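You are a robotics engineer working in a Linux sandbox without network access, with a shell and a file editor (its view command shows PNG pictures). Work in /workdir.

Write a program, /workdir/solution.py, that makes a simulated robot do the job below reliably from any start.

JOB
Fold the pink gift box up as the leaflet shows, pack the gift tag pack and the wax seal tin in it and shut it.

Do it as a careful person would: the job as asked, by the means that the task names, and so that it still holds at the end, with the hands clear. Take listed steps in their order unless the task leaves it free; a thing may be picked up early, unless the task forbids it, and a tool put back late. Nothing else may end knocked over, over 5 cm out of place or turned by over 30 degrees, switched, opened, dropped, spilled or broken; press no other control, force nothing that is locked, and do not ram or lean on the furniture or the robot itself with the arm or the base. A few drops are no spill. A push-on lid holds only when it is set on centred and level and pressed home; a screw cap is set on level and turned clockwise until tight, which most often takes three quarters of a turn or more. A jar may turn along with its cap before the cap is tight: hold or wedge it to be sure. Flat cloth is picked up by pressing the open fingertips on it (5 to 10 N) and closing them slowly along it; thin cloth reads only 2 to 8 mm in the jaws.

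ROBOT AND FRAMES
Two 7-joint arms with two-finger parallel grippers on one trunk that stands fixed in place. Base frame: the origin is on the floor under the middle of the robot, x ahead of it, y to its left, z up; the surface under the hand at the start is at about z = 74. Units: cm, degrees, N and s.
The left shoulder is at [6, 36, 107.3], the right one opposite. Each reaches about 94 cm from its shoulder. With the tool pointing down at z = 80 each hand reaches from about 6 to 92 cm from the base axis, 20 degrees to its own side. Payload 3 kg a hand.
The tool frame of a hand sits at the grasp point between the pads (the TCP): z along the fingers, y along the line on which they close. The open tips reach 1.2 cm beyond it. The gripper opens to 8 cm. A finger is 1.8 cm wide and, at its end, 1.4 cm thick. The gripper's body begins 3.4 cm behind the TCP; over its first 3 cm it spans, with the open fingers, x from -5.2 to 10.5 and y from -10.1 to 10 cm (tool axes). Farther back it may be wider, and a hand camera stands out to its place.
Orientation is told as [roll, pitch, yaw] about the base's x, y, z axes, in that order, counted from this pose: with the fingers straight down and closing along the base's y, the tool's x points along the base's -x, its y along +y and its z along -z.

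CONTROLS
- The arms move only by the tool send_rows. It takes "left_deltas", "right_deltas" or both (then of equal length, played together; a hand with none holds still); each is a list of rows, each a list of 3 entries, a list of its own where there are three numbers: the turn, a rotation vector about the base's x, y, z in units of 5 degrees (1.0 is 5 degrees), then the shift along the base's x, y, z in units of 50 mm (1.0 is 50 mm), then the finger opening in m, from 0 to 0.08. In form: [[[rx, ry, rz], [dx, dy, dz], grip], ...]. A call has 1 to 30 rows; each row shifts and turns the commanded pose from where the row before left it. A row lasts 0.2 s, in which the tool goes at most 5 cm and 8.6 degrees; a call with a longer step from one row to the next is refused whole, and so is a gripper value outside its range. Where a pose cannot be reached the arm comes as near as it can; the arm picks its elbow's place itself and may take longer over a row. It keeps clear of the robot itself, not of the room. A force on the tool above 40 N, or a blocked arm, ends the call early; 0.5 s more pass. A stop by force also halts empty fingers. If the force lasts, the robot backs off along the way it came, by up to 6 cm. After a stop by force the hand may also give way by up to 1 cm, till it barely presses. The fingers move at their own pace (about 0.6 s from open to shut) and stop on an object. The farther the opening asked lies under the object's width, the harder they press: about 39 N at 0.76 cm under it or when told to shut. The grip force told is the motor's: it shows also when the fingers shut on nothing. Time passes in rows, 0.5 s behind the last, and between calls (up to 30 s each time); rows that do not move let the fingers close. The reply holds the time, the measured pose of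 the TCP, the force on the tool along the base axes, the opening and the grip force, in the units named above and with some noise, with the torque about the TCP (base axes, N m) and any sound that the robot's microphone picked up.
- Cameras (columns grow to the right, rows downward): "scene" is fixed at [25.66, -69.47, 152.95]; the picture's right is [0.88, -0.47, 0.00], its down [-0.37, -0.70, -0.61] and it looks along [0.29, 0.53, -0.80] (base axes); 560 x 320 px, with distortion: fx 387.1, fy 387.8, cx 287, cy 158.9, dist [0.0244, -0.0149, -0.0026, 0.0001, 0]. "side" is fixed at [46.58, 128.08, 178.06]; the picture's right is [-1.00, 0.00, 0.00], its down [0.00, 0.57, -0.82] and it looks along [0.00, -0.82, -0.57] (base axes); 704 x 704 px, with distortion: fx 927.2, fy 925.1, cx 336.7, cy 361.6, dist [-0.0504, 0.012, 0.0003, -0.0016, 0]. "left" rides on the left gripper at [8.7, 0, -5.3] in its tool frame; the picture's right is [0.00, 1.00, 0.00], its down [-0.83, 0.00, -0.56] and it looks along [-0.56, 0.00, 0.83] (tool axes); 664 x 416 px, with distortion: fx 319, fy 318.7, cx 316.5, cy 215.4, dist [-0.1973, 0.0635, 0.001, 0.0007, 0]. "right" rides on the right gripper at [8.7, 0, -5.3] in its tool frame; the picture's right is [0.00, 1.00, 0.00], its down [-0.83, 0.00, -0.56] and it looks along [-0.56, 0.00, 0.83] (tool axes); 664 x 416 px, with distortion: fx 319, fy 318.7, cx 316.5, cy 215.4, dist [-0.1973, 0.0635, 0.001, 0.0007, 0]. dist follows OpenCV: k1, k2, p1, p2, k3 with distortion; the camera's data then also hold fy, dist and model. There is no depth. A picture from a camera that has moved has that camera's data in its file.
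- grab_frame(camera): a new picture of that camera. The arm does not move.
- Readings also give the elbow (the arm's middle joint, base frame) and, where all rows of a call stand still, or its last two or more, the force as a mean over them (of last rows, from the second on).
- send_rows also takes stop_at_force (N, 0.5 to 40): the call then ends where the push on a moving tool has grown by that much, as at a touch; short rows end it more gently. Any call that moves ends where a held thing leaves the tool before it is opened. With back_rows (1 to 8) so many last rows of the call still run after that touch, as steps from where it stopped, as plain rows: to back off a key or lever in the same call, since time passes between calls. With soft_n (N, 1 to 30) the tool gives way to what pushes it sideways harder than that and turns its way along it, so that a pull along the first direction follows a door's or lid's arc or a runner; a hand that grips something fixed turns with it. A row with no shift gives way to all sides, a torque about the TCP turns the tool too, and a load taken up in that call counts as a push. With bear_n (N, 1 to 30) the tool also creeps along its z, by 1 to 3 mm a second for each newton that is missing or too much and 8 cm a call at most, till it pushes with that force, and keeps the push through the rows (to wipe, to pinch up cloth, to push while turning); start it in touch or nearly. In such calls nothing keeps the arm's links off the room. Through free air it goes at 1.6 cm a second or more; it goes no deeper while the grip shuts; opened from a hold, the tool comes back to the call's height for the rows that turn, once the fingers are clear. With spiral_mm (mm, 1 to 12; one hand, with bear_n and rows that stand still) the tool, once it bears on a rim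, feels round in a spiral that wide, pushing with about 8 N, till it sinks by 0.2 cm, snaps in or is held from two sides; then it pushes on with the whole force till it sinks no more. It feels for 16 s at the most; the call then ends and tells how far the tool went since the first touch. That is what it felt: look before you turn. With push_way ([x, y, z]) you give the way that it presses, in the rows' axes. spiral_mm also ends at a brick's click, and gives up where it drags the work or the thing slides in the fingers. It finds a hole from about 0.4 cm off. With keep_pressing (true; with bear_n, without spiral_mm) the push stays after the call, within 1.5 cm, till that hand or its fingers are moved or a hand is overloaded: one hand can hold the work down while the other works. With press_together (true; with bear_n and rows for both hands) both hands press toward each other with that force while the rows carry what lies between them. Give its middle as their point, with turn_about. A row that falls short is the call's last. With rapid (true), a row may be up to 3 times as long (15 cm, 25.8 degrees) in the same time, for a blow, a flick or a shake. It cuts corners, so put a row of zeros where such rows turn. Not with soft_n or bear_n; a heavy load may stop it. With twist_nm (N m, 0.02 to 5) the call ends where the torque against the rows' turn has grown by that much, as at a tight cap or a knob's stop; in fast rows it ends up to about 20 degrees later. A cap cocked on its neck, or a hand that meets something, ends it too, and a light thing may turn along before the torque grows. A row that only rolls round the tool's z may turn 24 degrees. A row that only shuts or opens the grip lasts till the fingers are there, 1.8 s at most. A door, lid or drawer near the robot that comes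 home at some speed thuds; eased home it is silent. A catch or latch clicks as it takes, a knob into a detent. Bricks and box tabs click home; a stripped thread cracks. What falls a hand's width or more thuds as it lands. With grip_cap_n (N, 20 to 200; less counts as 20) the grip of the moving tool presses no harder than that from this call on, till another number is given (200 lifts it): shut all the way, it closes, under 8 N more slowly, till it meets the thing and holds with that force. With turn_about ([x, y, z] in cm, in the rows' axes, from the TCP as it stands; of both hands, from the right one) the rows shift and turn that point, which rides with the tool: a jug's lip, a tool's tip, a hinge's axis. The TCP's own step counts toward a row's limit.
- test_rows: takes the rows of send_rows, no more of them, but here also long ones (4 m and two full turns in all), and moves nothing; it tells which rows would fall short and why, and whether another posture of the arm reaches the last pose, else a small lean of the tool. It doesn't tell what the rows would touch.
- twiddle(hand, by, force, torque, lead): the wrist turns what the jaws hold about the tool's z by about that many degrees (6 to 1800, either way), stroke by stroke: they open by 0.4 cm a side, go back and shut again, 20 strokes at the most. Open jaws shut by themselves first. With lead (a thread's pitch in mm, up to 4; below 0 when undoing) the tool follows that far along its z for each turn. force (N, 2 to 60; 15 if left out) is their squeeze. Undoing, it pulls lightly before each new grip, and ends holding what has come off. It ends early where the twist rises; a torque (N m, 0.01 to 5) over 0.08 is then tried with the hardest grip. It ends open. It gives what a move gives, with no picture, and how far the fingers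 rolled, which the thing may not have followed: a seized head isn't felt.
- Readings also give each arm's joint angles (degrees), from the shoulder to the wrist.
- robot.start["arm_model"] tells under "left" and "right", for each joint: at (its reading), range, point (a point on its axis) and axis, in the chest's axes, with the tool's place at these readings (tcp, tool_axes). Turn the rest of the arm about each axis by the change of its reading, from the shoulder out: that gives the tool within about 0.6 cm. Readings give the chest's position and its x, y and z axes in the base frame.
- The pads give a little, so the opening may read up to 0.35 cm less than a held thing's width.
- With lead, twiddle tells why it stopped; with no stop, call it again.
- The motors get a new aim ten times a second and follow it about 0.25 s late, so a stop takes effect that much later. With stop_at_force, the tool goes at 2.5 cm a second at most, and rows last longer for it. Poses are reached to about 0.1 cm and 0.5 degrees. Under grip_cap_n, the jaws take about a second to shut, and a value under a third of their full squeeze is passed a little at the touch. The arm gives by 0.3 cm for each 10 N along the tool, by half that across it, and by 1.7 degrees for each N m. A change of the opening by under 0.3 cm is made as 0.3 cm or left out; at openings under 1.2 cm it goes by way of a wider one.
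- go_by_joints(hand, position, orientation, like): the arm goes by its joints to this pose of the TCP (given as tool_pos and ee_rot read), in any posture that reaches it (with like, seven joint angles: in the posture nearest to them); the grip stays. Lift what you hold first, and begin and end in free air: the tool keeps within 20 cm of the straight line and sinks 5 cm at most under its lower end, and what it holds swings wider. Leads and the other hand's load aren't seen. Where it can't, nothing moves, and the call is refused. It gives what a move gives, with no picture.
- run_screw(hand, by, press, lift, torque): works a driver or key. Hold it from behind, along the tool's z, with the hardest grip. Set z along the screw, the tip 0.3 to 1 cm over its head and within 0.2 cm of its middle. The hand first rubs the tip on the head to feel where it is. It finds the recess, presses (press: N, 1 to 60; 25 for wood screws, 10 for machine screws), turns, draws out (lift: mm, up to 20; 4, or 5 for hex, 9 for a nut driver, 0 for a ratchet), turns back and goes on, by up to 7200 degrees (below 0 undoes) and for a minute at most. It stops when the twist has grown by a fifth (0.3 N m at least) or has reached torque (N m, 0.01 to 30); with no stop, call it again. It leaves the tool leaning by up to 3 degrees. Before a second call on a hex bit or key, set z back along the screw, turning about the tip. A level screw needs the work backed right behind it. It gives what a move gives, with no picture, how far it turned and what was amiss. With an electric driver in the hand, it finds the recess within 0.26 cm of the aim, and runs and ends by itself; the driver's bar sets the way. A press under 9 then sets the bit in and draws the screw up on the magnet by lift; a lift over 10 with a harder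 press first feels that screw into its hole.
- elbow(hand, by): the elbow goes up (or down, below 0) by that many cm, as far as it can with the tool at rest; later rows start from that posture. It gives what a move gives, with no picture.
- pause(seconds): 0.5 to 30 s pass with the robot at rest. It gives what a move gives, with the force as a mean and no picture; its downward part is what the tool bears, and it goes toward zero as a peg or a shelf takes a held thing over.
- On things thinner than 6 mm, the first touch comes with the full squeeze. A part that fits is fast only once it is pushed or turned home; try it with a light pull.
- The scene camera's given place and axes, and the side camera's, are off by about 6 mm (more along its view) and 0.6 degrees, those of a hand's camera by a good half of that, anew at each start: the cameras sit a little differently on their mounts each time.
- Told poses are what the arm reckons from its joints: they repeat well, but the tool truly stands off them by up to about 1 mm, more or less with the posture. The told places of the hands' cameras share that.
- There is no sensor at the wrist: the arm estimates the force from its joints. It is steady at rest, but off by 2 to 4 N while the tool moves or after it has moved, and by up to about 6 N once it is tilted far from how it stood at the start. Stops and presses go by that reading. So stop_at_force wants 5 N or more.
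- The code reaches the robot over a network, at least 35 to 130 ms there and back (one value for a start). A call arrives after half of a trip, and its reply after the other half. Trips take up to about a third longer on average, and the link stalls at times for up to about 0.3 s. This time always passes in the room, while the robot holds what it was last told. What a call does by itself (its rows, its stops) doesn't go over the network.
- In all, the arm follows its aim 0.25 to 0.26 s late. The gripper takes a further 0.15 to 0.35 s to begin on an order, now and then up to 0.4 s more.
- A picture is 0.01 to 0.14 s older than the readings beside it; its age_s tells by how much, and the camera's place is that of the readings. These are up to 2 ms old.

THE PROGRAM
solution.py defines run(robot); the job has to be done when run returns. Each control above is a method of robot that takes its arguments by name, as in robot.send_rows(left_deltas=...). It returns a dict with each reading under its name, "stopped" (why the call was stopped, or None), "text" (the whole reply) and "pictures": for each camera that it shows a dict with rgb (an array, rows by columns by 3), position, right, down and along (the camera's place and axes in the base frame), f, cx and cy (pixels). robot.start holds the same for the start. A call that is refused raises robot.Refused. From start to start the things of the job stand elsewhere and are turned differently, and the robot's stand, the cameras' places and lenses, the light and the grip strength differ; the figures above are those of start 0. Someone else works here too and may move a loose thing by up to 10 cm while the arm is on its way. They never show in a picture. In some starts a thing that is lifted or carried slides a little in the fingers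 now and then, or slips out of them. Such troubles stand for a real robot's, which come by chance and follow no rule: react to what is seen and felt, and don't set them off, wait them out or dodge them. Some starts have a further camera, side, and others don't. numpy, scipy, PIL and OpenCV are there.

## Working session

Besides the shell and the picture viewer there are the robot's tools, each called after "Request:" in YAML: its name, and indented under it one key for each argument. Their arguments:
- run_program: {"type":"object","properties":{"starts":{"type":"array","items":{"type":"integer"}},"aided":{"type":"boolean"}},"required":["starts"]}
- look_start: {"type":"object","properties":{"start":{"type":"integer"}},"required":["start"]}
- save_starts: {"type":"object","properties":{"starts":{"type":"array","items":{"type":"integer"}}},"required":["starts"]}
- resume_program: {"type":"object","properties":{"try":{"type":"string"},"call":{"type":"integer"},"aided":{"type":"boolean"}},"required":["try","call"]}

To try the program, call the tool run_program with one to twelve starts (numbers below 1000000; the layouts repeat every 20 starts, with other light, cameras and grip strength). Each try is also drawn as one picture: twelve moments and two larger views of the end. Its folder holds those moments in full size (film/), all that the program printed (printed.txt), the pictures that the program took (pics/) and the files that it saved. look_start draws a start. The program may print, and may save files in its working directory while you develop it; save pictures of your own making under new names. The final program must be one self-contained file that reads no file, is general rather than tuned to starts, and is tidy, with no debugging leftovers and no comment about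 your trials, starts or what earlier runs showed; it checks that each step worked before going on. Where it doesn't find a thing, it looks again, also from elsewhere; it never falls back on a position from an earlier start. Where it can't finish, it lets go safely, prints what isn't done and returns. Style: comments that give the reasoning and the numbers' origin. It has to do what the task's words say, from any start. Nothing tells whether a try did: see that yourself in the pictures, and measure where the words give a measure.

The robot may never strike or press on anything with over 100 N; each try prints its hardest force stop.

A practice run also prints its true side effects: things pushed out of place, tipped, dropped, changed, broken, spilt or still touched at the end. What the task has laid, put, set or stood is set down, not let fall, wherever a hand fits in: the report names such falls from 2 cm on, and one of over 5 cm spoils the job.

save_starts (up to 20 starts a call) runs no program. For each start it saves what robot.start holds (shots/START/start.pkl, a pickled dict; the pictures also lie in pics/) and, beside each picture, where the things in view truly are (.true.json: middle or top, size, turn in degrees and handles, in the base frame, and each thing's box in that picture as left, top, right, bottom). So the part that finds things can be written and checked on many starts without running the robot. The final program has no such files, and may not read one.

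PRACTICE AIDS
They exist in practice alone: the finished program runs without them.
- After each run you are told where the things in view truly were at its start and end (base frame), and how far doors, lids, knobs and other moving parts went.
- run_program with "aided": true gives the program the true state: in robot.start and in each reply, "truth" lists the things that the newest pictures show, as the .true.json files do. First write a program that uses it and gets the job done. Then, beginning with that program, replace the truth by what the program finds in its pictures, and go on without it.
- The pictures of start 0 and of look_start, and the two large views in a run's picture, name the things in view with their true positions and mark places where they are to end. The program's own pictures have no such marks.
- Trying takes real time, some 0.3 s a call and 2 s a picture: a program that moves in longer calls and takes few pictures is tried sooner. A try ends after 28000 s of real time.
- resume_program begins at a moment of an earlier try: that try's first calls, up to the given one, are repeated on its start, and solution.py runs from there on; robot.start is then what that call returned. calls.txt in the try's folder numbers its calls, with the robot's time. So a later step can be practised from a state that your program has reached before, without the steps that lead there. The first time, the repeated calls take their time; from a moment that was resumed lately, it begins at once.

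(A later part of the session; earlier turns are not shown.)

Request:
run_program:
  starts: [270,271,272,273,274,275,276,277,278,279]

```text
start 270: the program ran to its end; ended at 766 s after 407 calls; force stops 0; side effects: none; picture: runs/135_start270/film.png
truly, at the start (base frame, cm): pink gift box middle [47.9, -16.4, 74.1], turned 6.0 degrees; gift tag pack middle [35.7, 18.3, 74.8], turned -59.0 degrees; pink gift box inside top [47.9, -16.2, 74.3], turned 6.0 degrees; wax seal tin middle [51.1, 20.1, 74.8], turned -77.0 degrees; pink gift box right front ear middle [59.2, -25.2, 74.1], turned to -0.0 degrees (shut 90.0, open 0.0); pink gift box front wall middle [49.0, -26.2, 74.1], turned to -0.0 degrees (shut 90.0, open 0.0); pink gift box wall top middle [49.2, -28.6, 74.1], turned to -0.0 degrees (shut 90.0, open 0.0); pink gift box right side middle [58.2, -15.3, 74.1], turned to 0.0 degrees (shut 90.0, open 0.0); pink gift box inner wall middle [49.5, -31.1, 74.1], turned to 0.0 degrees (shut 90.0, open 0.0); pink gift box left front ear middle [38.7, -27.5, 74.1], turned to -0.0 degrees (shut 90.0, open 0.0); pink gift box right back ear middle [57.1, -5.6, 74.1], turned to 0.0 degrees (shut 90.0, open 0.0); pink gift box back wall middle [46.9, -6.6, 74.1], turned to -0.0 degrees (shut 90.0, open 0.0); pink gift box left side middle [37.7, -17.5, 74.1], turned to 0.0 degrees (shut 90.0, open 0.0); roller handle middle [64.0, -41.1, 76.5], turned -90.0 degrees; iron type holder middle [64.0, 9.0, 75.0], turned -90.0 degrees; gift box leaflet middle [86.6, -16.5, 87.3], turned -100.0 degrees
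truly, at the end (base frame, cm): pink gift box middle [43.3, 18.1, 74.1], turned 180.0 degrees; gift tag pack middle [43.4, 14.8, 75.1], turned -90.0 degrees; pink gift box inside top [43.3, 17.9, 74.3], turned 180.0 degrees; wax seal tin middle [43.3, 20.9, 75.1], turned -121.0 degrees; pink gift box lid middle [43.3, 17.4, 78.3], turned to 93.8 degrees (shut 90.0, open 0.0); pink gift box right lid wing middle [35.7, 17.6, 76.7], turned to 92.0 degrees (shut 90.0, open 0.0); pink gift box wall top middle [43.3, 25.4, 78.5], turned to 77.6 degrees (shut 90.0, open 0.0); pink gift box right side middle [35.2, 18.1, 76.3], turned to 89.3 degrees (shut 90.0, open 0.0); pink gift box right back ear middle [37.6, 10.7, 76.3], turned to 89.6 degrees (shut 90.0, open 0.0); pink gift box right front ear middle [37.9, 25.4, 76.3], turned to 89.5 degrees (shut 90.0, open 0.0); pink gift box lid flap middle [43.3, 24.6, 76.5], turned to 85.8 degrees (shut 90.0, open 0.0); pink gift box inner wall middle [43.3, 25.1, 76.5], turned to 101.2 degrees (shut 90.0, open 0.0); pink gift box back wall middle [43.3, 10.3, 76.3], turned to 87.2 degrees (shut 90.0, open 0.0); pink gift box front wall middle [43.3, 25.8, 76.3], turned to 89.5 degrees (shut 90.0, open 0.0); pink gift box left lid wing middle [51.0, 17.6, 76.7], turned to 92.6 degrees (shut 90.0, open 0.0); pink gift box left front ear middle [48.8, 25.4, 76.3], turned to 89.6 degrees (shut 90.0, open 0.0)
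truly, parts that move: pink gift box right front ear turns from 90 (shut) to 0 (open) degrees: -0 at the start, -50.2 to 158 on the way, 89.5 at the end; pink gift box front wall turns from 90 (shut) to 0 (open) degrees: -0 at the start, -0.1 to 91 on the way, 89.5 at the end; pink gift box wall top turns from 90 (shut) to 0 (open) degrees: -0 at the start, -0 to 80.6 on the way, 77.6 at the end; pink gift box right side turns from 90 (shut) to 0 (open) degrees: 0 at the start, -0.1 to 152.1 on the way, 89.3 at the end; pink gift box inner wall turns from 90 (shut) to 0 (open) degrees: 0 at the start, 0 to 129.7 on the way, 101.2 at the end; pink gift box left front ear turns from 90 (shut) to 0 (open) degrees: -0 at the start, -61.4 to 157.9 on the way, 89.6 at the end; pink gift box right back ear turns from 90 (shut) to 0 (open) degrees: 0 at the start, -50.2 to 158.3 on the way, 89.6 at the end; pink gift box back wall turns from 90 (shut) to 0 (open) degrees: -0 at the start, -0.7 to 90.6 on the way, 87.2 at the end
setting the gift tag pack aside: stopped in row 12 (left hand): the held thing left the tool
The box is folded, packed and shut.

start 271: the program ran to its end; ended at 735 s after 385 calls; force stops 0; side effects: none; picture: runs/135_start271/film.png
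truly, at the start (base frame, cm): pink gift box middle [53.0, -15.1, 74.1], turned 148.0 degrees; gift tag pack middle [37.9, 13.6, 74.8], turned -33.0 degrees; pink gift box inside top [52.9, -15.2, 74.3], turned 148.0 degrees; wax seal tin middle [50.8, 14.8, 74.8], turned -55.0 degrees; pink gift box left side middle [61.8, -20.5, 74.1], turned to 0.0 degrees (shut 90.0, open 0.0); pink gift box left back ear middle [56.6, -28.8, 74.1], turned to 0.0 degrees (shut 90.0, open 0.0); iron type holder middle [69.0, 9.0, 75.0], turned -90.0 degrees; pink gift box left front ear middle [67.0, -11.9, 74.1], turned to -0.0 degrees (shut 90.0, open 0.0); pink gift box right front ear middle [49.5, -1.1, 74.1], turned to -0.0 degrees (shut 90.0, open 0.0); pink gift box back wall middle [47.8, -23.4, 74.1], turned to -0.0 degrees (shut 90.0, open 0.0); roller handle middle [69.0, -41.1, 76.5], turned -90.0 degrees; pink gift box left lid wing middle [50.7, -36.5, 74.1], turned to 0.0 degrees (shut 90.0, open 0.0); gift box leaflet middle [90.7, -15.6, 87.3], turned -83.0 degrees; pink gift box inner wall middle [60.7, -2.5, 74.1], turned to 0.0 degrees (shut 90.0, open 0.0); pink gift box front wall middle [58.1, -6.7, 74.1], turned to -0.0 degrees (shut 90.0, open 0.0); pink gift box wall top middle [59.4, -4.6, 74.1], turned to -0.0 degrees (shut 90.0, open 0.0)
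truly, at the end (base frame, cm): pink gift box middle [47.4, 17.8, 74.1], turned -178.0 degrees; gift tag pack middle [47.4, 14.7, 75.1], turned 92.0 degrees; pink gift box inside top [47.4, 17.7, 74.3], turned -178.0 degrees; wax seal tin middle [47.3, 20.7, 75.1], turned -99.0 degrees; pink gift box lid middle [47.4, 17.1, 78.4], turned to 93.4 degrees (shut 90.0, open 0.0); pink gift box right lid wing middle [39.7, 17.2, 76.7], turned to 92.0 degrees (shut 90.0, open 0.0); pink gift box wall top middle [47.2, 25.2, 78.5], turned to 78.0 degrees (shut 90.0, open 0.0); pink gift box right side middle [39.2, 17.6, 76.3], turned to 89.2 degrees (shut 90.0, open 0.0); pink gift box right front ear middle [41.7, 25.0, 76.3], turned to 89.5 degrees (shut 90.0, open 0.0); pink gift box right back ear middle [41.8, 10.3, 76.3], turned to 89.3 degrees (shut 90.0, open 0.0); pink gift box lid flap middle [47.2, 24.3, 76.6], turned to 86.1 degrees (shut 90.0, open 0.0); pink gift box inner wall middle [47.2, 24.8, 76.5], turned to 100.8 degrees (shut 90.0, open 0.0); pink gift box front wall middle [47.2, 25.5, 76.3], turned to 89.5 degrees (shut 90.0, open 0.0); pink gift box back wall middle [47.6, 10.1, 76.3], turned to 87.1 degrees (shut 90.0, open 0.0); pink gift box left lid wing middle [55.0, 17.6, 76.7], turned to 92.2 degrees (shut 90.0, open 0.0); pink gift box left front ear middle [52.6, 25.3, 76.3], turned to 89.5 degrees (shut 90.0, open 0.0)
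truly, parts that move: pink gift box left side turns from 90 (shut) to 0 (open) degrees: 0 at the start, 0 to 147.9 on the way, 89.2 at the end; pink gift box left back ear turns from 90 (shut) to 0 (open) degrees: 0 at the start, -33.5 to 155.9 on the way, 88.2 at the end; pink gift box left front ear turns from 90 (shut) to 0 (open) degrees: -0 at the start, -33.5 to 155.5 on the way, 89.5 at the end; pink gift box right front ear turns from 90 (shut) to 0 (open) degrees: -0 at the start, -49.1 to 155.9 on the way, 89.5 at the end; pink gift box back wall turns from 90 (shut) to 0 (open) degrees: -0 at the start, -0.6 to 90.6 on the way, 87.1 at the end; pink gift box left lid wing turns from 90 (shut) to 0 (open) degrees: 0 at the start, 0 to 161.7 on the way, 92.2 at the end; pink gift box inner wall turns from 90 (shut) to 0 (open) degrees: 0 at the start, 0 to 128.5 on the way, 100.8 at the end; pink gift box front wall turns from 90 (shut) to 0 (open) degrees: -0 at the start, -0 to 90.9 on the way, 89.5 at the end
The box is folded, packed and shut.

start 272: the program ran to its end; ended at 676 s after 363 calls; force stops 0; side effects: none; picture: runs/135_start272/film.png
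truly, at the start (base frame, cm): pink gift box middle [42.8, -27.9, 74.1], turned 164.0 degrees; gift tag pack middle [33.7, 8.2, 74.8], turned 85.0 degrees; pink gift box inside top [42.8, -28.1, 74.3], turned 164.0 degrees; wax seal tin middle [46.8, 4.0, 74.8], turned -109.0 degrees; pink gift box left side middle [52.8, -30.7, 74.1], turned to 0.0 degrees (shut 90.0, open 0.0); pink gift box back wall middle [40.2, -37.4, 74.1], turned to -0.0 degrees (shut 90.0, open 0.0); pink gift box left back ear middle [50.1, -40.1, 74.1], turned to 0.0 degrees (shut 90.0, open 0.0); pink gift box front wall middle [45.5, -18.5, 74.1], turned to -0.0 degrees (shut 90.0, open 0.0); pink gift box left front ear middle [55.4, -21.1, 74.1], turned to -0.0 degrees (shut 90.0, open 0.0); pink gift box right side middle [32.9, -25.2, 74.1], turned to 0.0 degrees (shut 90.0, open 0.0); pink gift box wall top middle [46.1, -16.1, 74.1], turned to -0.0 degrees (shut 90.0, open 0.0); iron type holder middle [64.0, -1.0, 75.0], turned -90.0 degrees; pink gift box right back ear middle [30.3, -34.6, 74.1], turned to 0.0 degrees (shut 90.0, open 0.0); pink gift box lid middle [37.6, -46.4, 74.1], turned to 0.0 degrees (shut 90.0, open 0.0); pink gift box left lid wing middle [46.6, -49.2, 74.1], turned to 0.0 degrees (shut 90.0, open 0.0); pink gift box inner wall middle [46.8, -13.7, 74.1], turned to 0.0 degrees (shut 90.0, open 0.0)
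truly, at the end (base frame, cm): pink gift box middle [43.4, 17.9, 74.1], turned -179.0 degrees; gift tag pack middle [43.4, 14.6, 75.1], turned 91.0 degrees; pink gift box inside top [43.4, 17.7, 74.3], turned -179.0 degrees; wax seal tin middle [43.3, 20.7, 75.1], turned -152.0 degrees; pink gift box lid middle [43.4, 17.2, 78.4], turned to 93.6 degrees (shut 90.0, open 0.0); pink gift box right lid wing middle [35.8, 17.3, 76.7], turned to 91.8 degrees (shut 90.0, open 0.0); pink gift box wall top middle [43.3, 25.2, 78.5], turned to 78.5 degrees (shut 90.0, open 0.0); pink gift box right side middle [35.2, 17.7, 76.3], turned to 89.2 degrees (shut 90.0, open 0.0); pink gift box right back ear middle [37.8, 10.4, 76.3], turned to 89.3 degrees (shut 90.0, open 0.0); pink gift box right front ear middle [37.8, 25.1, 76.3], turned to 89.5 degrees (shut 90.0, open 0.0); pink gift box lid flap middle [43.3, 24.4, 76.6], turned to 86.0 degrees (shut 90.0, open 0.0); pink gift box inner wall middle [43.3, 24.8, 76.5], turned to 100.3 degrees (shut 90.0, open 0.0); pink gift box back wall middle [43.5, 10.1, 76.3], turned to 87.1 degrees (shut 90.0, open 0.0); pink gift box front wall middle [43.2, 25.6, 76.3], turned to 89.4 degrees (shut 90.0, open 0.0); pink gift box left lid wing middle [51.0, 17.6, 76.7], turned to 92.4 degrees (shut 90.0, open 0.0); pink gift box left front ear middle [48.7, 25.3, 76.3], turned to 89.5 degrees (shut 90.0, open 0.0)
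truly, parts that move: pink gift box left side turns from 90 (shut) to 0 (open) degrees: 0 at the start, 0 to 148.8 on the way, 89.2 at the end; pink gift box back wall turns from 90 (shut) to 0 (open) degrees: -0 at the start, -0.7 to 90.6 on the way, 87.1 at the end; pink gift box left back ear turns from 90 (shut) to 0 (open) degrees: 0 at the start, -37.1 to 156.5 on the way, 88.1 at the end; pink gift box front wall turns from 90 (shut) to 0 (open) degrees: -0 at the start, -0 to 91.2 on the way, 89.4 at the end; pink gift box left front ear turns from 90 (shut) to 0 (open) degrees: -0 at the start, -37.1 to 157.8 on the way, 89.5 at the end; pink gift box right side turns from 90 (shut) to 0 (open) degrees: 0 at the start, 0 to 151.1 on the way, 89.2 at the end; pink gift box wall top turns from 90 (shut) to 0 (open) degrees: -0 at the start, -0 to 80.9 on the way, 78.5 at the end; pink gift box right back ear turns from 90 (shut) to 0 (open) degrees: 0 at the start, -46.1 to 156.6 on the way, 89.3 at the end
The box is folded, packed and shut.

start 273: the program ran to its end; ended at 702 s after 369 calls; force stops 0; side effects: none; picture: runs/135_start273/film.png
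truly, at the start (base frame, cm): pink gift box middle [47.7, -18.1, 74.1], turned -174.0 degrees; gift tag pack middle [31.4, 3.7, 74.8], turned -142.0 degrees; pink gift box inside top [47.7, -18.3, 74.3], turned -174.0 degrees; wax seal tin middle [48.9, 5.0, 74.8], turned -87.0 degrees; pink gift box left lid wing middle [59.0, -36.4, 74.1], turned to 0.0 degrees (shut 90.0, open 0.0); pink gift box left back ear middle [59.0, -26.8, 74.1], turned to 0.0 degrees (shut 90.0, open 0.0); pink gift box lid middle [49.7, -37.1, 74.1], turned to 0.0 degrees (shut 90.0, open 0.0); pink gift box back wall middle [48.8, -27.9, 74.1], turned to -0.0 degrees (shut 90.0, open 0.0); pink gift box lid flap middle [50.7, -45.9, 74.1], turned to 0.0 degrees (shut 90.0, open 0.0); pink gift box left side middle [58.0, -17.0, 74.1], turned to 0.0 degrees (shut 90.0, open 0.0); pink gift box right lid wing middle [40.5, -38.4, 74.1], turned to 0.0 degrees (shut 90.0, open 0.0); pink gift box right back ear middle [38.5, -28.9, 74.1], turned to 0.0 degrees (shut 90.0, open 0.0); roller handle middle [64.0, -51.1, 76.5], turned -90.0 degrees; pink gift box right side middle [37.5, -19.2, 74.1], turned to 0.0 degrees (shut 90.0, open 0.0); gift box leaflet middle [85.2, -23.3, 87.3], turned -89.0 degrees; pink gift box left front ear middle [56.9, -7.1, 74.1], turned to -0.0 degrees (shut 90.0, open 0.0)
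truly, at the end (base frame, cm): pink gift box middle [43.5, 17.2, 74.1], turned -179.0 degrees; gift tag pack middle [43.9, 14.1, 75.1], turned -89.0 degrees; pink gift box inside top [43.5, 17.0, 74.3], turned -179.0 degrees; wax seal tin middle [43.6, 20.2, 75.1], turned -131.0 degrees; pink gift box lid middle [43.5, 16.5, 78.4], turned to 93.6 degrees (shut 90.0, open 0.0); pink gift box right lid wing middle [35.9, 16.6, 76.7], turned to 91.7 degrees (shut 90.0, open 0.0); pink gift box wall top middle [43.4, 24.5, 78.5], turned to 77.1 degrees (shut 90.0, open 0.0); pink gift box right side middle [35.4, 17.0, 76.3], turned to 89.2 degrees (shut 90.0, open 0.0); pink gift box right back ear middle [37.9, 9.7, 76.3], turned to 89.3 degrees (shut 90.0, open 0.0); pink gift box right front ear middle [37.9, 24.4, 76.3], turned to 89.5 degrees (shut 90.0, open 0.0); pink gift box lid flap middle [43.4, 23.7, 76.6], turned to 86.0 degrees (shut 90.0, open 0.0); pink gift box inner wall middle [43.4, 24.2, 76.5], turned to 101.7 degrees (shut 90.0, open 0.0); pink gift box back wall middle [43.7, 9.4, 76.3], turned to 87.1 degrees (shut 90.0, open 0.0); pink gift box front wall middle [43.4, 24.9, 76.3], turned to 89.5 degrees (shut 90.0, open 0.0); pink gift box left lid wing middle [51.2, 16.9, 76.7], turned to 91.7 degrees (shut 90.0, open 0.0); pink gift box left front ear middle [48.9, 24.6, 76.3], turned to 89.6 degrees (shut 90.0, open 0.0)
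truly, parts that move: pink gift box left lid wing turns from 90 (shut) to 0 (open) degrees: 0 at the start, 0 to 160.9 on the way, 91.7 at the end; pink gift box left back ear turns from 90 (shut) to 0 (open) degrees: 0 at the start, -34.4 to 156.5 on the way, 88.3 at the end; pink gift box lid turns from 90 (shut) to 0 (open) degrees: 0 at the start, -0.3 to 93.6 on the way, 93.6 at the end; pink gift box back wall turns from 90 (shut) to 0 (open) degrees: -0 at the start, -0.7 to 90.6 on the way, 87.1 at the end; pink gift box lid flap turns from 90 (shut) to 0 (open) degrees: 0 at the start, 0 to 121.8 on the way, 86 at the end; pink gift box left side turns from 90 (shut) to 0 (open) degrees: 0 at the start, 0 to 148.2 on the way, 89.6 at the end; pink gift box right lid wing turns from 90 (shut) to 0 (open) degrees: 0 at the start, 0 to 161.6 on the way, 91.7 at the end; pink gift box right back ear turns from 90 (shut) to 0 (open) degrees: 0 at the start, -48.8 to 156 on the way, 89.3 at the end
The box is folded, packed and shut.

start 274: the program ran to its end; ended at 696 s after 359 calls; force stops 0; side effects: none; picture: runs/135_start274/film.png
truly, at the start (base frame, cm): pink gift box middle [54.8, -16.3, 74.1], turned 140.0 degrees; gift tag pack middle [50.4, 12.8, 74.8], turned -166.0 degrees; pink gift box inside top [54.7, -16.4, 74.3], turned 140.0 degrees; wax seal tin middle [60.7, 11.1, 74.8], turned -124.0 degrees; pink gift box back wall middle [48.5, -23.8, 74.1], turned to -0.0 degrees (shut 90.0, open 0.0); pink gift box left back ear middle [56.4, -30.4, 74.1], turned to 0.0 degrees (shut 90.0, open 0.0); pink gift box lid middle [42.5, -30.9, 74.1], turned to 0.0 degrees (shut 90.0, open 0.0); pink gift box left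 lid wing middle [49.5, -37.1, 74.1], turned to 0.0 degrees (shut 90.0, open 0.0); pink gift box right back ear middle [40.6, -17.1, 74.1], turned to 0.0 degrees (shut 90.0, open 0.0); pink gift box left side middle [62.7, -22.9, 74.1], turned to 0.0 degrees (shut 90.0, open 0.0); pink gift box right lid wing middle [35.2, -25.2, 74.1], turned to 0.0 degrees (shut 90.0, open 0.0); pink gift box lid flap middle [36.8, -37.7, 74.1], turned to 0.0 degrees (shut 90.0, open 0.0); pink gift box right side middle [46.9, -9.6, 74.1], turned to 0.0 degrees (shut 90.0, open 0.0); pink gift box front wall middle [61.1, -8.7, 74.1], turned to -0.0 degrees (shut 90.0, open 0.0); pink gift box left front ear middle [69.1, -15.2, 74.1], turned to -0.0 degrees (shut 90.0, open 0.0); pink gift box wall top middle [62.7, -6.8, 74.1], turned to -0.0 degrees (shut 90.0, open 0.0)
truly, at the end (base frame, cm): pink gift box middle [47.4, 17.1, 74.1], turned -179.0 degrees; gift tag pack middle [47.6, 14.0, 75.1], turned -89.0 degrees; pink gift box inside top [47.4, 17.0, 74.3], turned -179.0 degrees; wax seal tin middle [47.4, 20.1, 75.1], turned -168.0 degrees; pink gift box lid middle [47.4, 16.4, 78.4], turned to 93.4 degrees (shut 90.0, open 0.0); pink gift box right lid wing middle [39.8, 16.6, 76.8], turned to 92.2 degrees (shut 90.0, open 0.0); pink gift box wall top middle [47.3, 24.5, 78.5], turned to 78.5 degrees (shut 90.0, open 0.0); pink gift box right side middle [39.2, 17.0, 76.3], turned to 89.2 degrees (shut 90.0, open 0.0); pink gift box right back ear middle [41.8, 9.7, 76.3], turned to 89.3 degrees (shut 90.0, open 0.0); pink gift box right front ear middle [41.8, 24.4, 76.3], turned to 89.5 degrees (shut 90.0, open 0.0); pink gift box lid flap middle [47.3, 23.7,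 76.6], turned to 86.2 degrees (shut 90.0, open 0.0); pink gift box inner wall middle [47.3, 24.1, 76.5], turned to 100.4 degrees (shut 90.0, open 0.0); pink gift box back wall middle [47.5, 9.4, 76.3], turned to 87.1 degrees (shut 90.0, open 0.0); pink gift box front wall middle [47.2, 24.8, 76.3], turned to 89.4 degrees (shut 90.0, open 0.0); pink gift box left lid wing middle [55.0, 16.8, 76.8], turned to 93.0 degrees (shut 90.0, open 0.0); pink gift box left front ear middle [52.7, 24.6, 76.3], turned to 89.5 degrees (shut 90.0, open 0.0)
truly, parts that move: pink gift box back wall turns from 90 (shut) to 0 (open) degrees: -0 at the start, -0.6 to 90.6 on the way, 87.1 at the end; pink gift box left back ear turns from 90 (shut) to 0 (open) degrees: 0 at the start, -36.9 to 156.3 on the way, 88 at the end; pink gift box lid turns from 90 (shut) to 0 (open) degrees: 0 at the start, -0.2 to 93.4 on the way, 93.4 at the end; pink gift box left lid wing turns from 90 (shut) to 0 (open) degrees: 0 at the start, 0 to 163.3 on the way, 93 at the end; pink gift box right back ear turns from 90 (shut) to 0 (open) degrees: 0 at the start, -50.1 to 155.9 on the way, 89.3 at the end; pink gift box left side turns from 90 (shut) to 0 (open) degrees: 0 at the start, 0 to 148.8 on the way, 89.4 at the end; pink gift box right lid wing turns from 90 (shut) to 0 (open) degrees: 0 at the start, 0 to 162.2 on the way, 92.2 at the end; pink gift box lid flap turns from 90 (shut) to 0 (open) degrees: 0 at the start, 0 to 123.3 on the way, 86.2 at the end
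The box is folded, packed and shut.

start 275: the program ran to its end; ended at 691 s after 370 calls; force stops 0; side effects: none; picture: runs/135_start275/film.png
truly, at the start (base frame, cm): pink gift box middle [44.3, -5.8, 74.1], turned 148.0 degrees; gift tag pack middle [36.3, 24.3, 74.8], turned -7.0 degrees; pink gift box inside top [44.2, -6.0, 74.3], turned 148.0 degrees; wax seal tin middle [46.6, 20.1, 74.8], turned -79.0 degrees; pink gift box left side middle [53.0, -11.2, 74.1], turned to 0.0 degrees (shut 90.0, open 0.0); pink gift box left back ear middle [47.9, -19.5, 74.1], turned to 0.0 degrees (shut 90.0, open 0.0); pink gift box back wall middle [39.1, -14.2, 74.1], turned to -0.0 degrees (shut 90.0, open 0.0); pink gift box left front ear middle [58.3, -2.7, 74.1], turned to -0.0 degrees (shut 90.0, open 0.0); pink gift box front wall middle [49.4, 2.5, 74.1], turned to -0.0 degrees (shut 90.0, open 0.0); pink gift box left lid wing middle [42.0, -27.2, 74.1], turned to 0.0 degrees (shut 90.0, open 0.0); pink gift box wall top middle [50.8, 4.7, 74.1], turned to -0.0 degrees (shut 90.0, open 0.0); pink gift box lid middle [34.2, -22.1, 74.1], turned to 0.0 degrees (shut 90.0, open 0.0); pink gift box inner wall middle [52.1, 6.7, 74.1], turned to 0.0 degrees (shut 90.0, open 0.0); pink gift box right side middle [35.5, -0.4, 74.1], turned to 0.0 degrees (shut 90.0, open 0.0); iron type holder middle [64.0, 14.0, 75.0], turned -90.0 degrees; pink gift box right back ear middle [30.4, -8.7, 74.1], turned to 0.0 degrees (shut 90.0, open 0.0)
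truly, at the end (base frame, cm): pink gift box middle [43.4, 17.8, 74.1], turned -179.0 degrees; gift tag pack middle [43.3, 14.6, 75.1], turned 90.0 degrees; pink gift box inside top [43.4, 17.6, 74.3], turned -179.0 degrees; wax seal tin middle [43.4, 20.9, 75.1], turned -124.0 degrees; pink gift box lid middle [43.4, 17.1, 78.3], turned to 93.8 degrees (shut 90.0, open 0.0); pink gift box right lid wing middle [35.7, 17.2, 76.7], turned to 91.2 degrees (shut 90.0, open 0.0); pink gift box wall top middle [43.2, 25.1, 78.5], turned to 78.0 degrees (shut 90.0, open 0.0); pink gift box right side middle [35.2, 17.6, 76.3], turned to 89.3 degrees (shut 90.0, open 0.0); pink gift box right back ear middle [37.8, 10.3, 76.3], turned to 89.3 degrees (shut 90.0, open 0.0); pink gift box right front ear middle [37.8, 25.0, 76.3], turned to 89.5 degrees (shut 90.0, open 0.0); pink gift box lid flap middle [43.2, 24.3, 76.5], turned to 85.8 degrees (shut 90.0, open 0.0); pink gift box inner wall middle [43.2, 24.7, 76.5], turned to 100.9 degrees (shut 90.0, open 0.0); pink gift box back wall middle [43.5, 10.0, 76.3], turned to 87.1 degrees (shut 90.0, open 0.0); pink gift box front wall middle [43.2, 25.5, 76.3], turned to 89.5 degrees (shut 90.0, open 0.0); pink gift box left lid wing middle [51.0, 17.5, 76.7], turned to 92.0 degrees (shut 90.0, open 0.0); pink gift box left front ear middle [48.7, 25.2, 76.3], turned to 89.6 degrees (shut 90.0, open 0.0)
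truly, parts that move: pink gift box left side turns from 90 (shut) to 0 (open) degrees: 0 at the start, -0.1 to 150.2 on the way, 89.7 at the end; pink gift box left back ear turns from 90 (shut) to 0 (open) degrees: 0 at the start, -42.6 to 157.9 on the way, 89.9 at the end; pink gift box back wall turns from 90 (shut) to 0 (open) degrees: -0 at the start, -0.7 to 90.6 on the way, 87.1 at the end; pink gift box left front ear turns from 90 (shut) to 0 (open) degrees: -0 at the start, -42.7 to 157.4 on the way, 89.6 at the end; pink gift box front wall turns from 90 (shut) to 0 (open) degrees: -0 at the start, -0 to 90.9 on the way, 89.5 at the end; pink gift box left lid wing turns from 90 (shut) to 0 (open) degrees: 0 at the start, 0 to 161.7 on the way, 92 at the end; pink gift box wall top turns from 90 (shut) to 0 (open) degrees: -0 at the start, -0 to 80.7 on the way, 78 at the end; pink gift box lid turns from 90 (shut) to 0 (open) degrees: 0 at the start, -0.3 to 93.8 on the way, 93.8 at the end
packing the gift tag pack: a finger met something on its way down to the gift tag pack
The box is folded, packed and shut.

start 276: the program ran to its end; ended at 683 s after 366 calls; force stops 0; side effects: none; picture: runs/135_start276/film.png
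truly, at the start (base frame, cm): pink gift box middle [48.4, -22.3, 74.1], turned -178.0 degrees; gift tag pack middle [39.9, 14.1, 74.8], turned 162.0 degrees; pink gift box inside top [48.4, -22.5, 74.3], turned -178.0 degrees; wax seal tin middle [51.6, 13.7, 74.8], turned -76.0 degrees; pink gift box lid middle [48.9, -41.4, 74.1], turned to 0.0 degrees (shut 90.0, open 0.0); pink gift box back wall middle [48.7, -32.1, 74.1], turned to -0.0 degrees (shut 90.0, open 0.0); pink gift box left lid wing middle [58.2, -41.5, 74.1], turned to 0.0 degrees (shut 90.0, open 0.0); pink gift box left back ear middle [58.9, -31.8, 74.1], turned to 0.0 degrees (shut 90.0, open 0.0); pink gift box right lid wing middle [39.6, -42.0, 74.1], turned to 0.0 degrees (shut 90.0, open 0.0); pink gift box lid flap middle [49.1, -50.3, 74.1], turned to 0.0 degrees (shut 90.0, open 0.0); pink gift box right back ear middle [38.4, -32.4, 74.1], turned to 0.0 degrees (shut 90.0, open 0.0); roller handle middle [64.0, -46.1, 76.5], turned -90.0 degrees; iron type holder middle [64.0, 4.0, 75.0], turned -90.0 degrees; pink gift box left side middle [58.7, -22.1, 74.1], turned to 0.0 degrees (shut 90.0, open 0.0); pink gift box right side middle [38.1, -22.6, 74.1], turned to 0.0 degrees (shut 90.0, open 0.0); pink gift box front wall middle [48.1, -12.5, 74.1], turned to -0.0 degrees (shut 90.0, open 0.0)
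truly, at the end (base frame, cm): pink gift box middle [43.5, 17.9, 74.1], turned -179.0 degrees; gift tag pack middle [43.7, 14.8, 75.1], turned -89.0 degrees; pink gift box inside top [43.5, 17.7, 74.3], turned -179.0 degrees; wax seal tin middle [43.5, 21.0, 75.1], turned -120.0 degrees; pink gift box lid middle [43.5, 17.1, 78.3], turned to 93.8 degrees (shut 90.0, open 0.0); pink gift box right lid wing middle [35.9, 17.3, 76.7], turned to 92.9 degrees (shut 90.0, open 0.0); pink gift box wall top middle [43.4, 25.2, 78.5], turned to 78.3 degrees (shut 90.0, open 0.0); pink gift box right side middle [35.3, 17.7, 76.3], turned to 89.3 degrees (shut 90.0, open 0.0); pink gift box right front ear middle [37.9, 25.1, 76.3], turned to 89.5 degrees (shut 90.0, open 0.0); pink gift box right back ear middle [37.9, 10.4, 76.3], turned to 89.3 degrees (shut 90.0, open 0.0); pink gift box lid flap middle [43.4, 24.4, 76.5], turned to 85.7 degrees (shut 90.0, open 0.0); pink gift box inner wall middle [43.4, 24.8, 76.5], turned to 100.6 degrees (shut 90.0, open 0.0); pink gift box front wall middle [43.4, 25.5, 76.3], turned to 89.5 degrees (shut 90.0, open 0.0); pink gift box back wall middle [43.6, 10.1, 76.3], turned to 87.1 degrees (shut 90.0, open 0.0); pink gift box left lid wing middle [51.1, 17.5, 76.7], turned to 92.5 degrees (shut 90.0, open 0.0); pink gift box left front ear middle [48.8, 25.3, 76.3], turned to 89.5 degrees (shut 90.0, open 0.0)
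truly, parts that move: pink gift box lid turns from 90 (shut) to 0 (open) degrees: 0 at the start, -0.3 to 93.9 on the way, 93.8 at the end; pink gift box back wall turns from 90 (shut) to 0 (open) degrees: -0 at the start, -0.7 to 90.6 on the way, 87.1 at the end; pink gift box left lid wing turns from 90 (shut) to 0 (open) degrees: 0 at the start, 0 to 161.9 on the way, 92.5 at the end; pink gift box left back ear turns from 90 (shut) to 0 (open) degrees: 0 at the start, -44.4 to 157.9 on the way, 89.2 at the end; pink gift box right lid wing turns from 90 (shut) to 0 (open) degrees: 0 at the start, 0 to 163.1 on the way, 92.9 at the end; pink gift box lid flap turns from 90 (shut) to 0 (open) degrees: 0 at the start, -0.1 to 124.8 on the way, 85.7 at the end; pink gift box right back ear turns from 90 (shut) to 0 (open) degrees: 0 at the start, -43.8 to 155.2 on the way, 89.3 at the end; pink gift box left side turns from 90 (shut) to 0 (open) degrees: 0 at the start, 0 to 150.7 on the way, 89.4 at the end
The box is folded, packed and shut.

start 277: the program ran to its end; ended at 707 s after 386 calls; force stops 0; side effects: none; picture: runs/135_start277/film.png
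truly, at the start (base frame, cm): pink gift box middle [41.5, -11.6, 74.1], turned -149.0 degrees; gift tag pack middle [36.5, 17.2, 74.8], turned -69.0 degrees; pink gift box inside top [41.5, -11.8, 74.3], turned -149.0 degrees; wax seal tin middle [45.7, 16.7, 74.8], turned -92.0 degrees; pink gift box lid middle [51.4, -28.0, 74.1], turned to 0.0 degrees (shut 90.0, open 0.0); pink gift box left lid wing middle [59.5, -23.4, 74.1], turned to 0.0 degrees (shut 90.0, open 0.0); pink gift box lid flap middle [56.0, -35.5, 74.1], turned to 0.0 degrees (shut 90.0, open 0.0); pink gift box back wall middle [46.6, -20.0, 74.1], turned to -0.0 degrees (shut 90.0, open 0.0); pink gift box right lid wing middle [43.5, -33.0, 74.1], turned to 0.0 degrees (shut 90.0, open 0.0); pink gift box left back ear middle [55.3, -14.6, 74.1], turned to 0.0 degrees (shut 90.0, open 0.0); roller handle middle [64.0, -41.1, 76.5], turned -90.0 degrees; pink gift box right back ear middle [37.7, -25.3, 74.1], turned to 0.0 degrees (shut 90.0, open 0.0); pink gift box left side middle [50.3, -6.3, 74.1], turned to 0.0 degrees (shut 90.0, open 0.0); iron type holder middle [64.0, 9.0, 75.0], turned -90.0 degrees; gift box leaflet middle [86.1, -18.6, 87.3], turned -87.0 degrees; pink gift box right side middle [32.6, -17.0, 74.1], turned to 0.0 degrees (shut 90.0, open 0.0)
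truly, at the end (base frame, cm): pink gift box middle [43.5, 18.2, 74.1], turned -179.0 degrees; pink gift box inside top [43.5, 18.0, 74.3], turned -179.0 degrees; wax seal tin middle [43.7, 21.4, 75.1], turned -136.0 degrees; pink gift box lid middle [43.6, 17.4, 78.4], turned to 93.6 degrees (shut 90.0, open 0.0); pink gift box right lid wing middle [35.9, 17.6, 76.7], turned to 92.3 degrees (shut 90.0, open 0.0); pink gift box wall top middle [43.4, 25.5, 78.5], turned to 77.9 degrees (shut 90.0, open 0.0); pink gift box right side middle [35.4, 18.0, 76.3], turned to 89.2 degrees (shut 90.0, open 0.0); pink gift box right back ear middle [37.9, 10.7, 76.3], turned to 89.3 degrees (shut 90.0, open 0.0); pink gift box right front ear middle [37.9, 25.4, 76.3], turned to 89.5 degrees (shut 90.0, open 0.0); pink gift box lid flap middle [43.4, 24.7, 76.6], turned to 86.0 degrees (shut 90.0, open 0.0); pink gift box inner wall middle [43.4, 25.1, 76.5], turned to 101.0 degrees (shut 90.0, open 0.0); pink gift box back wall middle [43.7, 10.4, 76.3], turned to 87.1 degrees (shut 90.0, open 0.0); pink gift box front wall middle [43.4, 25.8, 76.3], turned to 89.5 degrees (shut 90.0, open 0.0); pink gift box left lid wing middle [51.2, 17.8, 76.7], turned to 91.2 degrees (shut 90.0, open 0.0); pink gift box left front ear middle [48.9, 25.6, 76.3], turned to 89.5 degrees (shut 90.0, open 0.0); pink gift box left back ear middle [49.4, 10.9, 76.3], turned to 89.3 degrees (shut 90.0, open 0.0)
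truly, parts that move: pink gift box lid turns from 90 (shut) to 0 (open) degrees: 0 at the start, -0.4 to 93.6 on the way, 93.6 at the end; pink gift box left lid wing turns from 90 (shut) to 0 (open) degrees: 0 at the start, 0 to 160.6 on the way, 91.2 at the end; pink gift box lid flap turns from 90 (shut) to 0 (open) degrees: 0 at the start, -0.1 to 125.7 on the way, 86 at the end; pink gift box back wall turns from 90 (shut) to 0 (open) degrees: -0 at the start, -0.7 to 90.6 on the way, 87.1 at the end; pink gift box right lid wing turns from 90 (shut) to 0 (open) degrees: 0 at the start, -0.1 to 162.2 on the way, 92.3 at the end; pink gift box left back ear turns from 90 (shut) to 0 (open) degrees: 0 at the start, -36.8 to 155 on the way, 89.3 at the end; pink gift box right back ear turns from 90 (shut) to 0 (open) degrees: 0 at the start, -57.7 to 156.5 on the way, 89.3 at the end; pink gift box left side turns from 90 (shut) to 0 (open) degrees: 0 at the start, 0 to 148.8 on the way, 89.4 at the end
packing the gift tag pack: a finger met something on its way down to the gift tag pack
The box is folded, packed and shut.

start 278: the program ran to its end; ended at 705 s after 378 calls; force stops 0; side effects: none; picture: runs/135_start278/film.png
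truly, at the start (base frame, cm): pink gift box middle [46.0, -18.3, 74.1], turned 159.0 degrees; gift tag pack middle [40.7, 9.8, 74.8], turned 73.0 degrees; pink gift box inside top [45.9, -18.5, 74.3], turned 159.0 degrees; wax seal tin middle [52.1, 4.5, 74.8], turned -61.0 degrees; pink gift box left side middle [55.6, -22.0, 74.1], turned to 0.0 degrees (shut 90.0, open 0.0); pink gift box left back ear middle [52.2, -31.1, 74.1], turned to 0.0 degrees (shut 90.0, open 0.0); pink gift box left front ear middle [59.1, -12.5, 74.1], turned to -0.0 degrees (shut 90.0, open 0.0); pink gift box left lid wing middle [47.9, -39.8, 74.1], turned to 0.0 degrees (shut 90.0, open 0.0); pink gift box back wall middle [42.5, -27.5, 74.1], turned to -0.0 degrees (shut 90.0, open 0.0); pink gift box lid middle [39.3, -36.3, 74.1], turned to 0.0 degrees (shut 90.0, open 0.0); pink gift box front wall middle [49.4, -9.1, 74.1], turned to -0.0 degrees (shut 90.0, open 0.0); pink gift box wall top middle [50.3, -6.8, 74.1], turned to -0.0 degrees (shut 90.0, open 0.0); pink gift box inner wall middle [51.1, -4.5, 74.1], turned to 0.0 degrees (shut 90.0, open 0.0); pink gift box right side middle [36.3, -14.7, 74.1], turned to 0.0 degrees (shut 90.0, open 0.0); pink gift box right back ear middle [32.9, -23.9, 74.1], turned to 0.0 degrees (shut 90.0, open 0.0); roller handle middle [69.0, -51.1, 76.5], turned -90.0 degrees
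truly, at the end (base frame, cm): pink gift box middle [47.1, 17.7, 74.1], turned 180.0 degrees; gift tag pack middle [46.8, 14.6, 75.1], turned 89.0 degrees; pink gift box inside top [47.1, 17.6, 74.3], turned 180.0 degrees; wax seal tin middle [47.0, 20.8, 75.1], turned -105.0 degrees; pink gift box lid middle [47.1, 17.0, 78.4], turned to 93.6 degrees (shut 90.0, open 0.0); pink gift box right lid wing middle [39.4, 17.3, 76.7], turned to 92.7 degrees (shut 90.0, open 0.0); pink gift box wall top middle [47.1, 25.1, 78.5], turned to 77.5 degrees (shut 90.0, open 0.0); pink gift box right side middle [38.9, 17.8, 76.3], turned to 89.2 degrees (shut 90.0, open 0.0); pink gift box right front ear middle [41.6, 25.1, 76.3], turned to 89.5 degrees (shut 90.0, open 0.0); pink gift box right back ear middle [41.3, 10.4, 76.3], turned to 89.5 degrees (shut 90.0, open 0.0); pink gift box lid flap middle [47.1, 24.3, 76.6], turned to 86.0 degrees (shut 90.0, open 0.0); pink gift box inner wall middle [47.1, 24.7, 76.5], turned to 101.3 degrees (shut 90.0, open 0.0); pink gift box front wall middle [47.1, 25.4, 76.3], turned to 89.5 degrees (shut 90.0, open 0.0); pink gift box back wall middle [47.0, 10.0, 76.3], turned to 87.1 degrees (shut 90.0, open 0.0); pink gift box left lid wing middle [54.7, 17.3, 76.7], turned to 91.7 degrees (shut 90.0, open 0.0); pink gift box left front ear middle [52.6, 25.1, 76.3], turned to 89.6 degrees (shut 90.0, open 0.0)
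truly, parts that move: pink gift box left side turns from 90 (shut) to 0 (open) degrees: 0 at the start, -0.1 to 151.1 on the way, 89.5 at the end; pink gift box left back ear turns from 90 (shut) to 0 (open) degrees: 0 at the start, -45.8 to 157.9 on the way, 88.8 at the end; pink gift box left front ear turns from 90 (shut) to 0 (open) degrees: -0 at the start, -45.9 to 155.8 on the way, 89.6 at the end; pink gift box left lid wing turns from 90 (shut) to 0 (open) degrees: 0 at the start, 0 to 161.5 on the way, 91.7 at the end; pink gift box back wall turns from 90 (shut) to 0 (open) degrees: -0 at the start, -0.7 to 90.6 on the way, 87.1 at the end; pink gift box lid turns from 90 (shut) to 0 (open) degrees: 0 at the start, -0.3 to 93.6 on the way, 93.6 at the end; pink gift box front wall turns from 90 (shut) to 0 (open) degrees: -0 at the start, -0 to 90.8 on the way, 89.5 at the end; pink gift box wall top turns from 90 (shut) to 0 (open) degrees: -0 at the start, -0 to 80.4 on the way, 77.5 at the end
packing the gift tag pack: the jaws do not hold the gift tag pack across
The box is folded, packed and shut.

start 279: the program ran to its end; ended at 670 s after 360 calls; force stops 0; side effects: none; picture: runs/135_start279/film.png
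truly, at the start (base frame, cm): pink gift box middle [47.1, -23.3, 74.1], turned 173.0 degrees; gift tag pack middle [40.5, 6.0, 74.8], turned -151.0 degrees; pink gift box inside top [47.0, -23.4, 74.3], turned 173.0 degrees; wax seal tin middle [51.8, 9.5, 74.8], turned -113.0 degrees; pink gift box back wall middle [45.9, -33.0, 74.1], turned to -0.0 degrees (shut 90.0, open 0.0); pink gift box lid middle [44.8, -42.3, 74.1], turned to 0.0 degrees (shut 90.0, open 0.0); pink gift box left back ear middle [56.1, -34.2, 74.1], turned to 0.0 degrees (shut 90.0, open 0.0); pink gift box left lid wing middle [54.0, -43.6, 74.1], turned to 0.0 degrees (shut 90.0, open 0.0); pink gift box right back ear middle [35.7, -31.7, 74.1], turned to 0.0 degrees (shut 90.0, open 0.0); pink gift box right lid wing middle [35.5, -41.4, 74.1], turned to 0.0 degrees (shut 90.0, open 0.0); pink gift box left side middle [57.3, -24.5, 74.1], turned to 0.0 degrees (shut 90.0, open 0.0); pink gift box inner wall middle [48.8, -8.6, 74.1], turned to 0.0 degrees (shut 90.0, open 0.0); pink gift box lid flap middle [43.7, -51.0, 74.1], turned to 0.0 degrees (shut 90.0, open 0.0); pink gift box wall top middle [48.5, -11.0, 74.1], turned to -0.0 degrees (shut 90.0, open 0.0); pink gift box right side middle [36.8, -22.0, 74.1], turned to 0.0 degrees (shut 90.0, open 0.0); pink gift box front wall middle [48.2, -13.5, 74.1], turned to -0.0 degrees (shut 90.0, open 0.0)
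truly, at the end (base frame, cm): pink gift box middle [47.2, 17.6, 74.1], turned -178.0 degrees; gift tag pack middle [47.4, 14.3, 75.1], turned -88.0 degrees; pink gift box inside top [47.2, 17.4, 74.3], turned -178.0 degrees; wax seal tin middle [47.2, 20.5, 75.1], turned -156.0 degrees; pink gift box lid middle [47.2, 16.9, 78.3], turned to 94.0 degrees (shut 90.0, open 0.0); pink gift box right lid wing middle [39.6, 16.9, 76.7], turned to 92.4 degrees (shut 90.0, open 0.0); pink gift box wall top middle [46.9, 24.9, 78.5], turned to 78.1 degrees (shut 90.0, open 0.0); pink gift box right side middle [39.0, 17.3, 76.3], turned to 89.3 degrees (shut 90.0, open 0.0); pink gift box right back ear middle [41.7, 10.0, 76.3], turned to 89.5 degrees (shut 90.0, open 0.0); pink gift box right front ear middle [41.5, 24.7, 76.3], turned to 89.5 degrees (shut 90.0, open 0.0); pink gift box lid flap middle [47.0, 24.1, 76.5], turned to 85.6 degrees (shut 90.0, open 0.0); pink gift box inner wall middle [46.9, 24.5, 76.5], turned to 100.8 degrees (shut 90.0, open 0.0); pink gift box back wall middle [47.4, 9.8, 76.3], turned to 87.2 degrees (shut 90.0, open 0.0); pink gift box front wall middle [46.9, 25.2, 76.3], turned to 89.5 degrees (shut 90.0, open 0.0); pink gift box left lid wing middle [54.8, 17.3, 76.7], turned to 92.1 degrees (shut 90.0, open 0.0); pink gift box left front ear middle [52.4, 25.1, 76.3], turned to 89.6 degrees (shut 90.0, open 0.0)
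truly, parts that move: pink gift box back wall turns from 90 (shut) to 0 (open) degrees: -0 at the start, -0.7 to 90.6 on the way, 87.2 at the end; pink gift box lid turns from 90 (shut) to 0 (open) degrees: 0 at the start, -0.3 to 94 on the way, 94 at the end; pink gift box left back ear turns from 90 (shut) to 0 (open) degrees: 0 at the start, -39.3 to 154.6 on the way, 87.2 at the end; pink gift box left lid wing turns from 90 (shut) to 0 (open) degrees: 0 at the start, -0.1 to 162 on the way, 92.1 at the end; pink gift box right back ear turns from 90 (shut) to 0 (open) degrees: 0 at the start, -40.7 to 157.8 on the way, 89.5 at the end; pink gift box right lid wing turns from 90 (shut) to 0 (open) degrees: 0 at the start, 0 to 162.4 on the way, 92.4 at the end; pink gift box left side turns from 90 (shut) to 0 (open) degrees: 0 at the start, 0 to 149.4 on the way, 89.5 at the end; pink gift box inner wall turns from 90 (shut) to 0 (open) degrees: 0 at the start, 0 to 131.2 on the way, 100.8 at the end
The box is folded, packed and shut.
```

```bash
cd /workdir && ls runs/135_start277 runs/135_start277/film; ls runs/135_start277/pics | grep -v json | tail -14; tail -5 runs/135_start277/calls.txt | cut -c1-200; cat mont.py
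```

```text
runs/135_start277:
calls.txt
film
film.png
pics
printed.txt
solution.py

runs/135_start277/film:
00_0s.png
01_23s.png
02_60s.png
03_83s.png
04_127s.png
05_160s.png
06_224s.png
07_287s.png
08_398s.png
09_495s.png
10_650s.png
11_707s.png
299_left.png
314_left.png
356_left.png
358_right.png
373_left.png
376_left.png
383_left.png
387_left.png
390_left.png
399_left.png
402_left.png
412_left.png
432_left.png
434_left.png
382 699.5 s grab_frame
383 703.5 s send_rows
384 703.5 s grab_frame
385 706.4 s send_rows
386 707.3 s send_rows
import sys,cv2,numpy as np,glob
run=glob.glob(f'/workdir/runs/{sys.argv[1]}*')[0]; names=sys.argv[2].split(','); 
crop=list(map(int,sys.argv[3].split(','))) if len(sys.argv)>3 and sys.argv[3]!='-' else None; sc=float(sys.argv[4]) if len(sys.argv)>4 else 1; cols=int(sys.argv[5]) if len(sys.argv)>5 else 2
ims=[]
for n in names:
    i=cv2.imread(f'{run}/{n}.png')
    if crop: i=i[crop[1]:crop[3],crop[0]:crop[2]]
    i=cv2.resize(i,None,fx=sc,fy=sc,interpolation=cv2.INTER_CUBIC); cv2.putText(i,n,(4,14),0,.5,(255,255,255),2); cv2.putText(i,n,(4,14),0,.5,(0,0,0),1); ims.append(i)
H=max(i.shape[0] for i in ims); W=max(i.shape[1] for i in ims)
ims=[cv2.copyMakeBorder(i,0,H-i.shape[0],0,W-i.shape[1],0) for i in ims]
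while len(ims)%cols: ims.append(np.zeros_like(ims[0]))
cv2.imwrite('/workdir/tmp/o.png',np.vstack([np.hstack(ims[k:k+cols]) for k in range(0,len(ims),cols)]))
```

View /workdir/runs/135_start277/film.png

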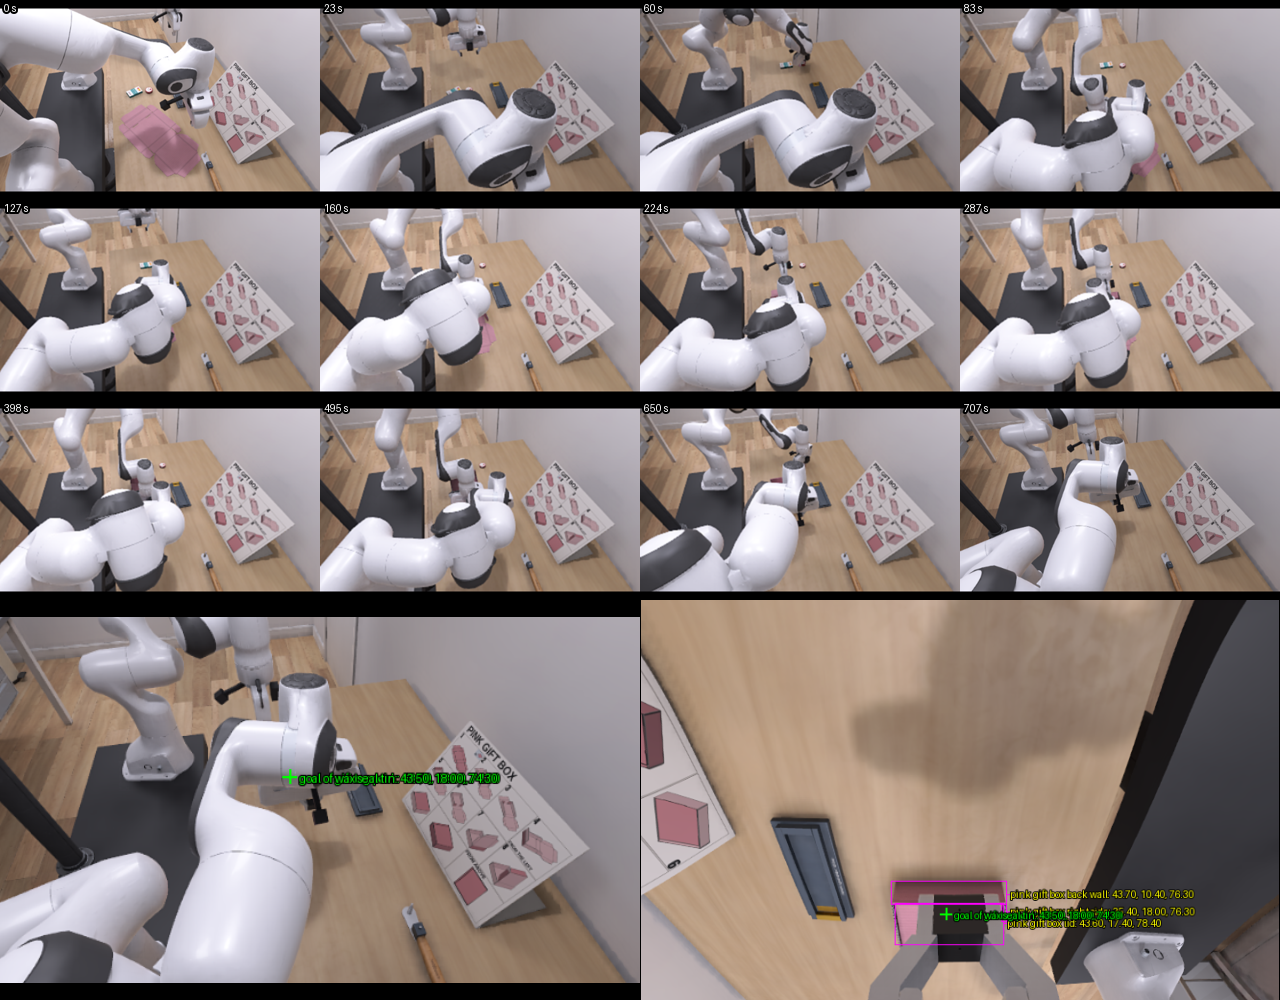

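```bash
cd /workdir && python mont.py 135_start277 pics/390_left,pics/412_left,pics/432_left,pics/434_left - 0.8 2
```

```text
(no output)
```

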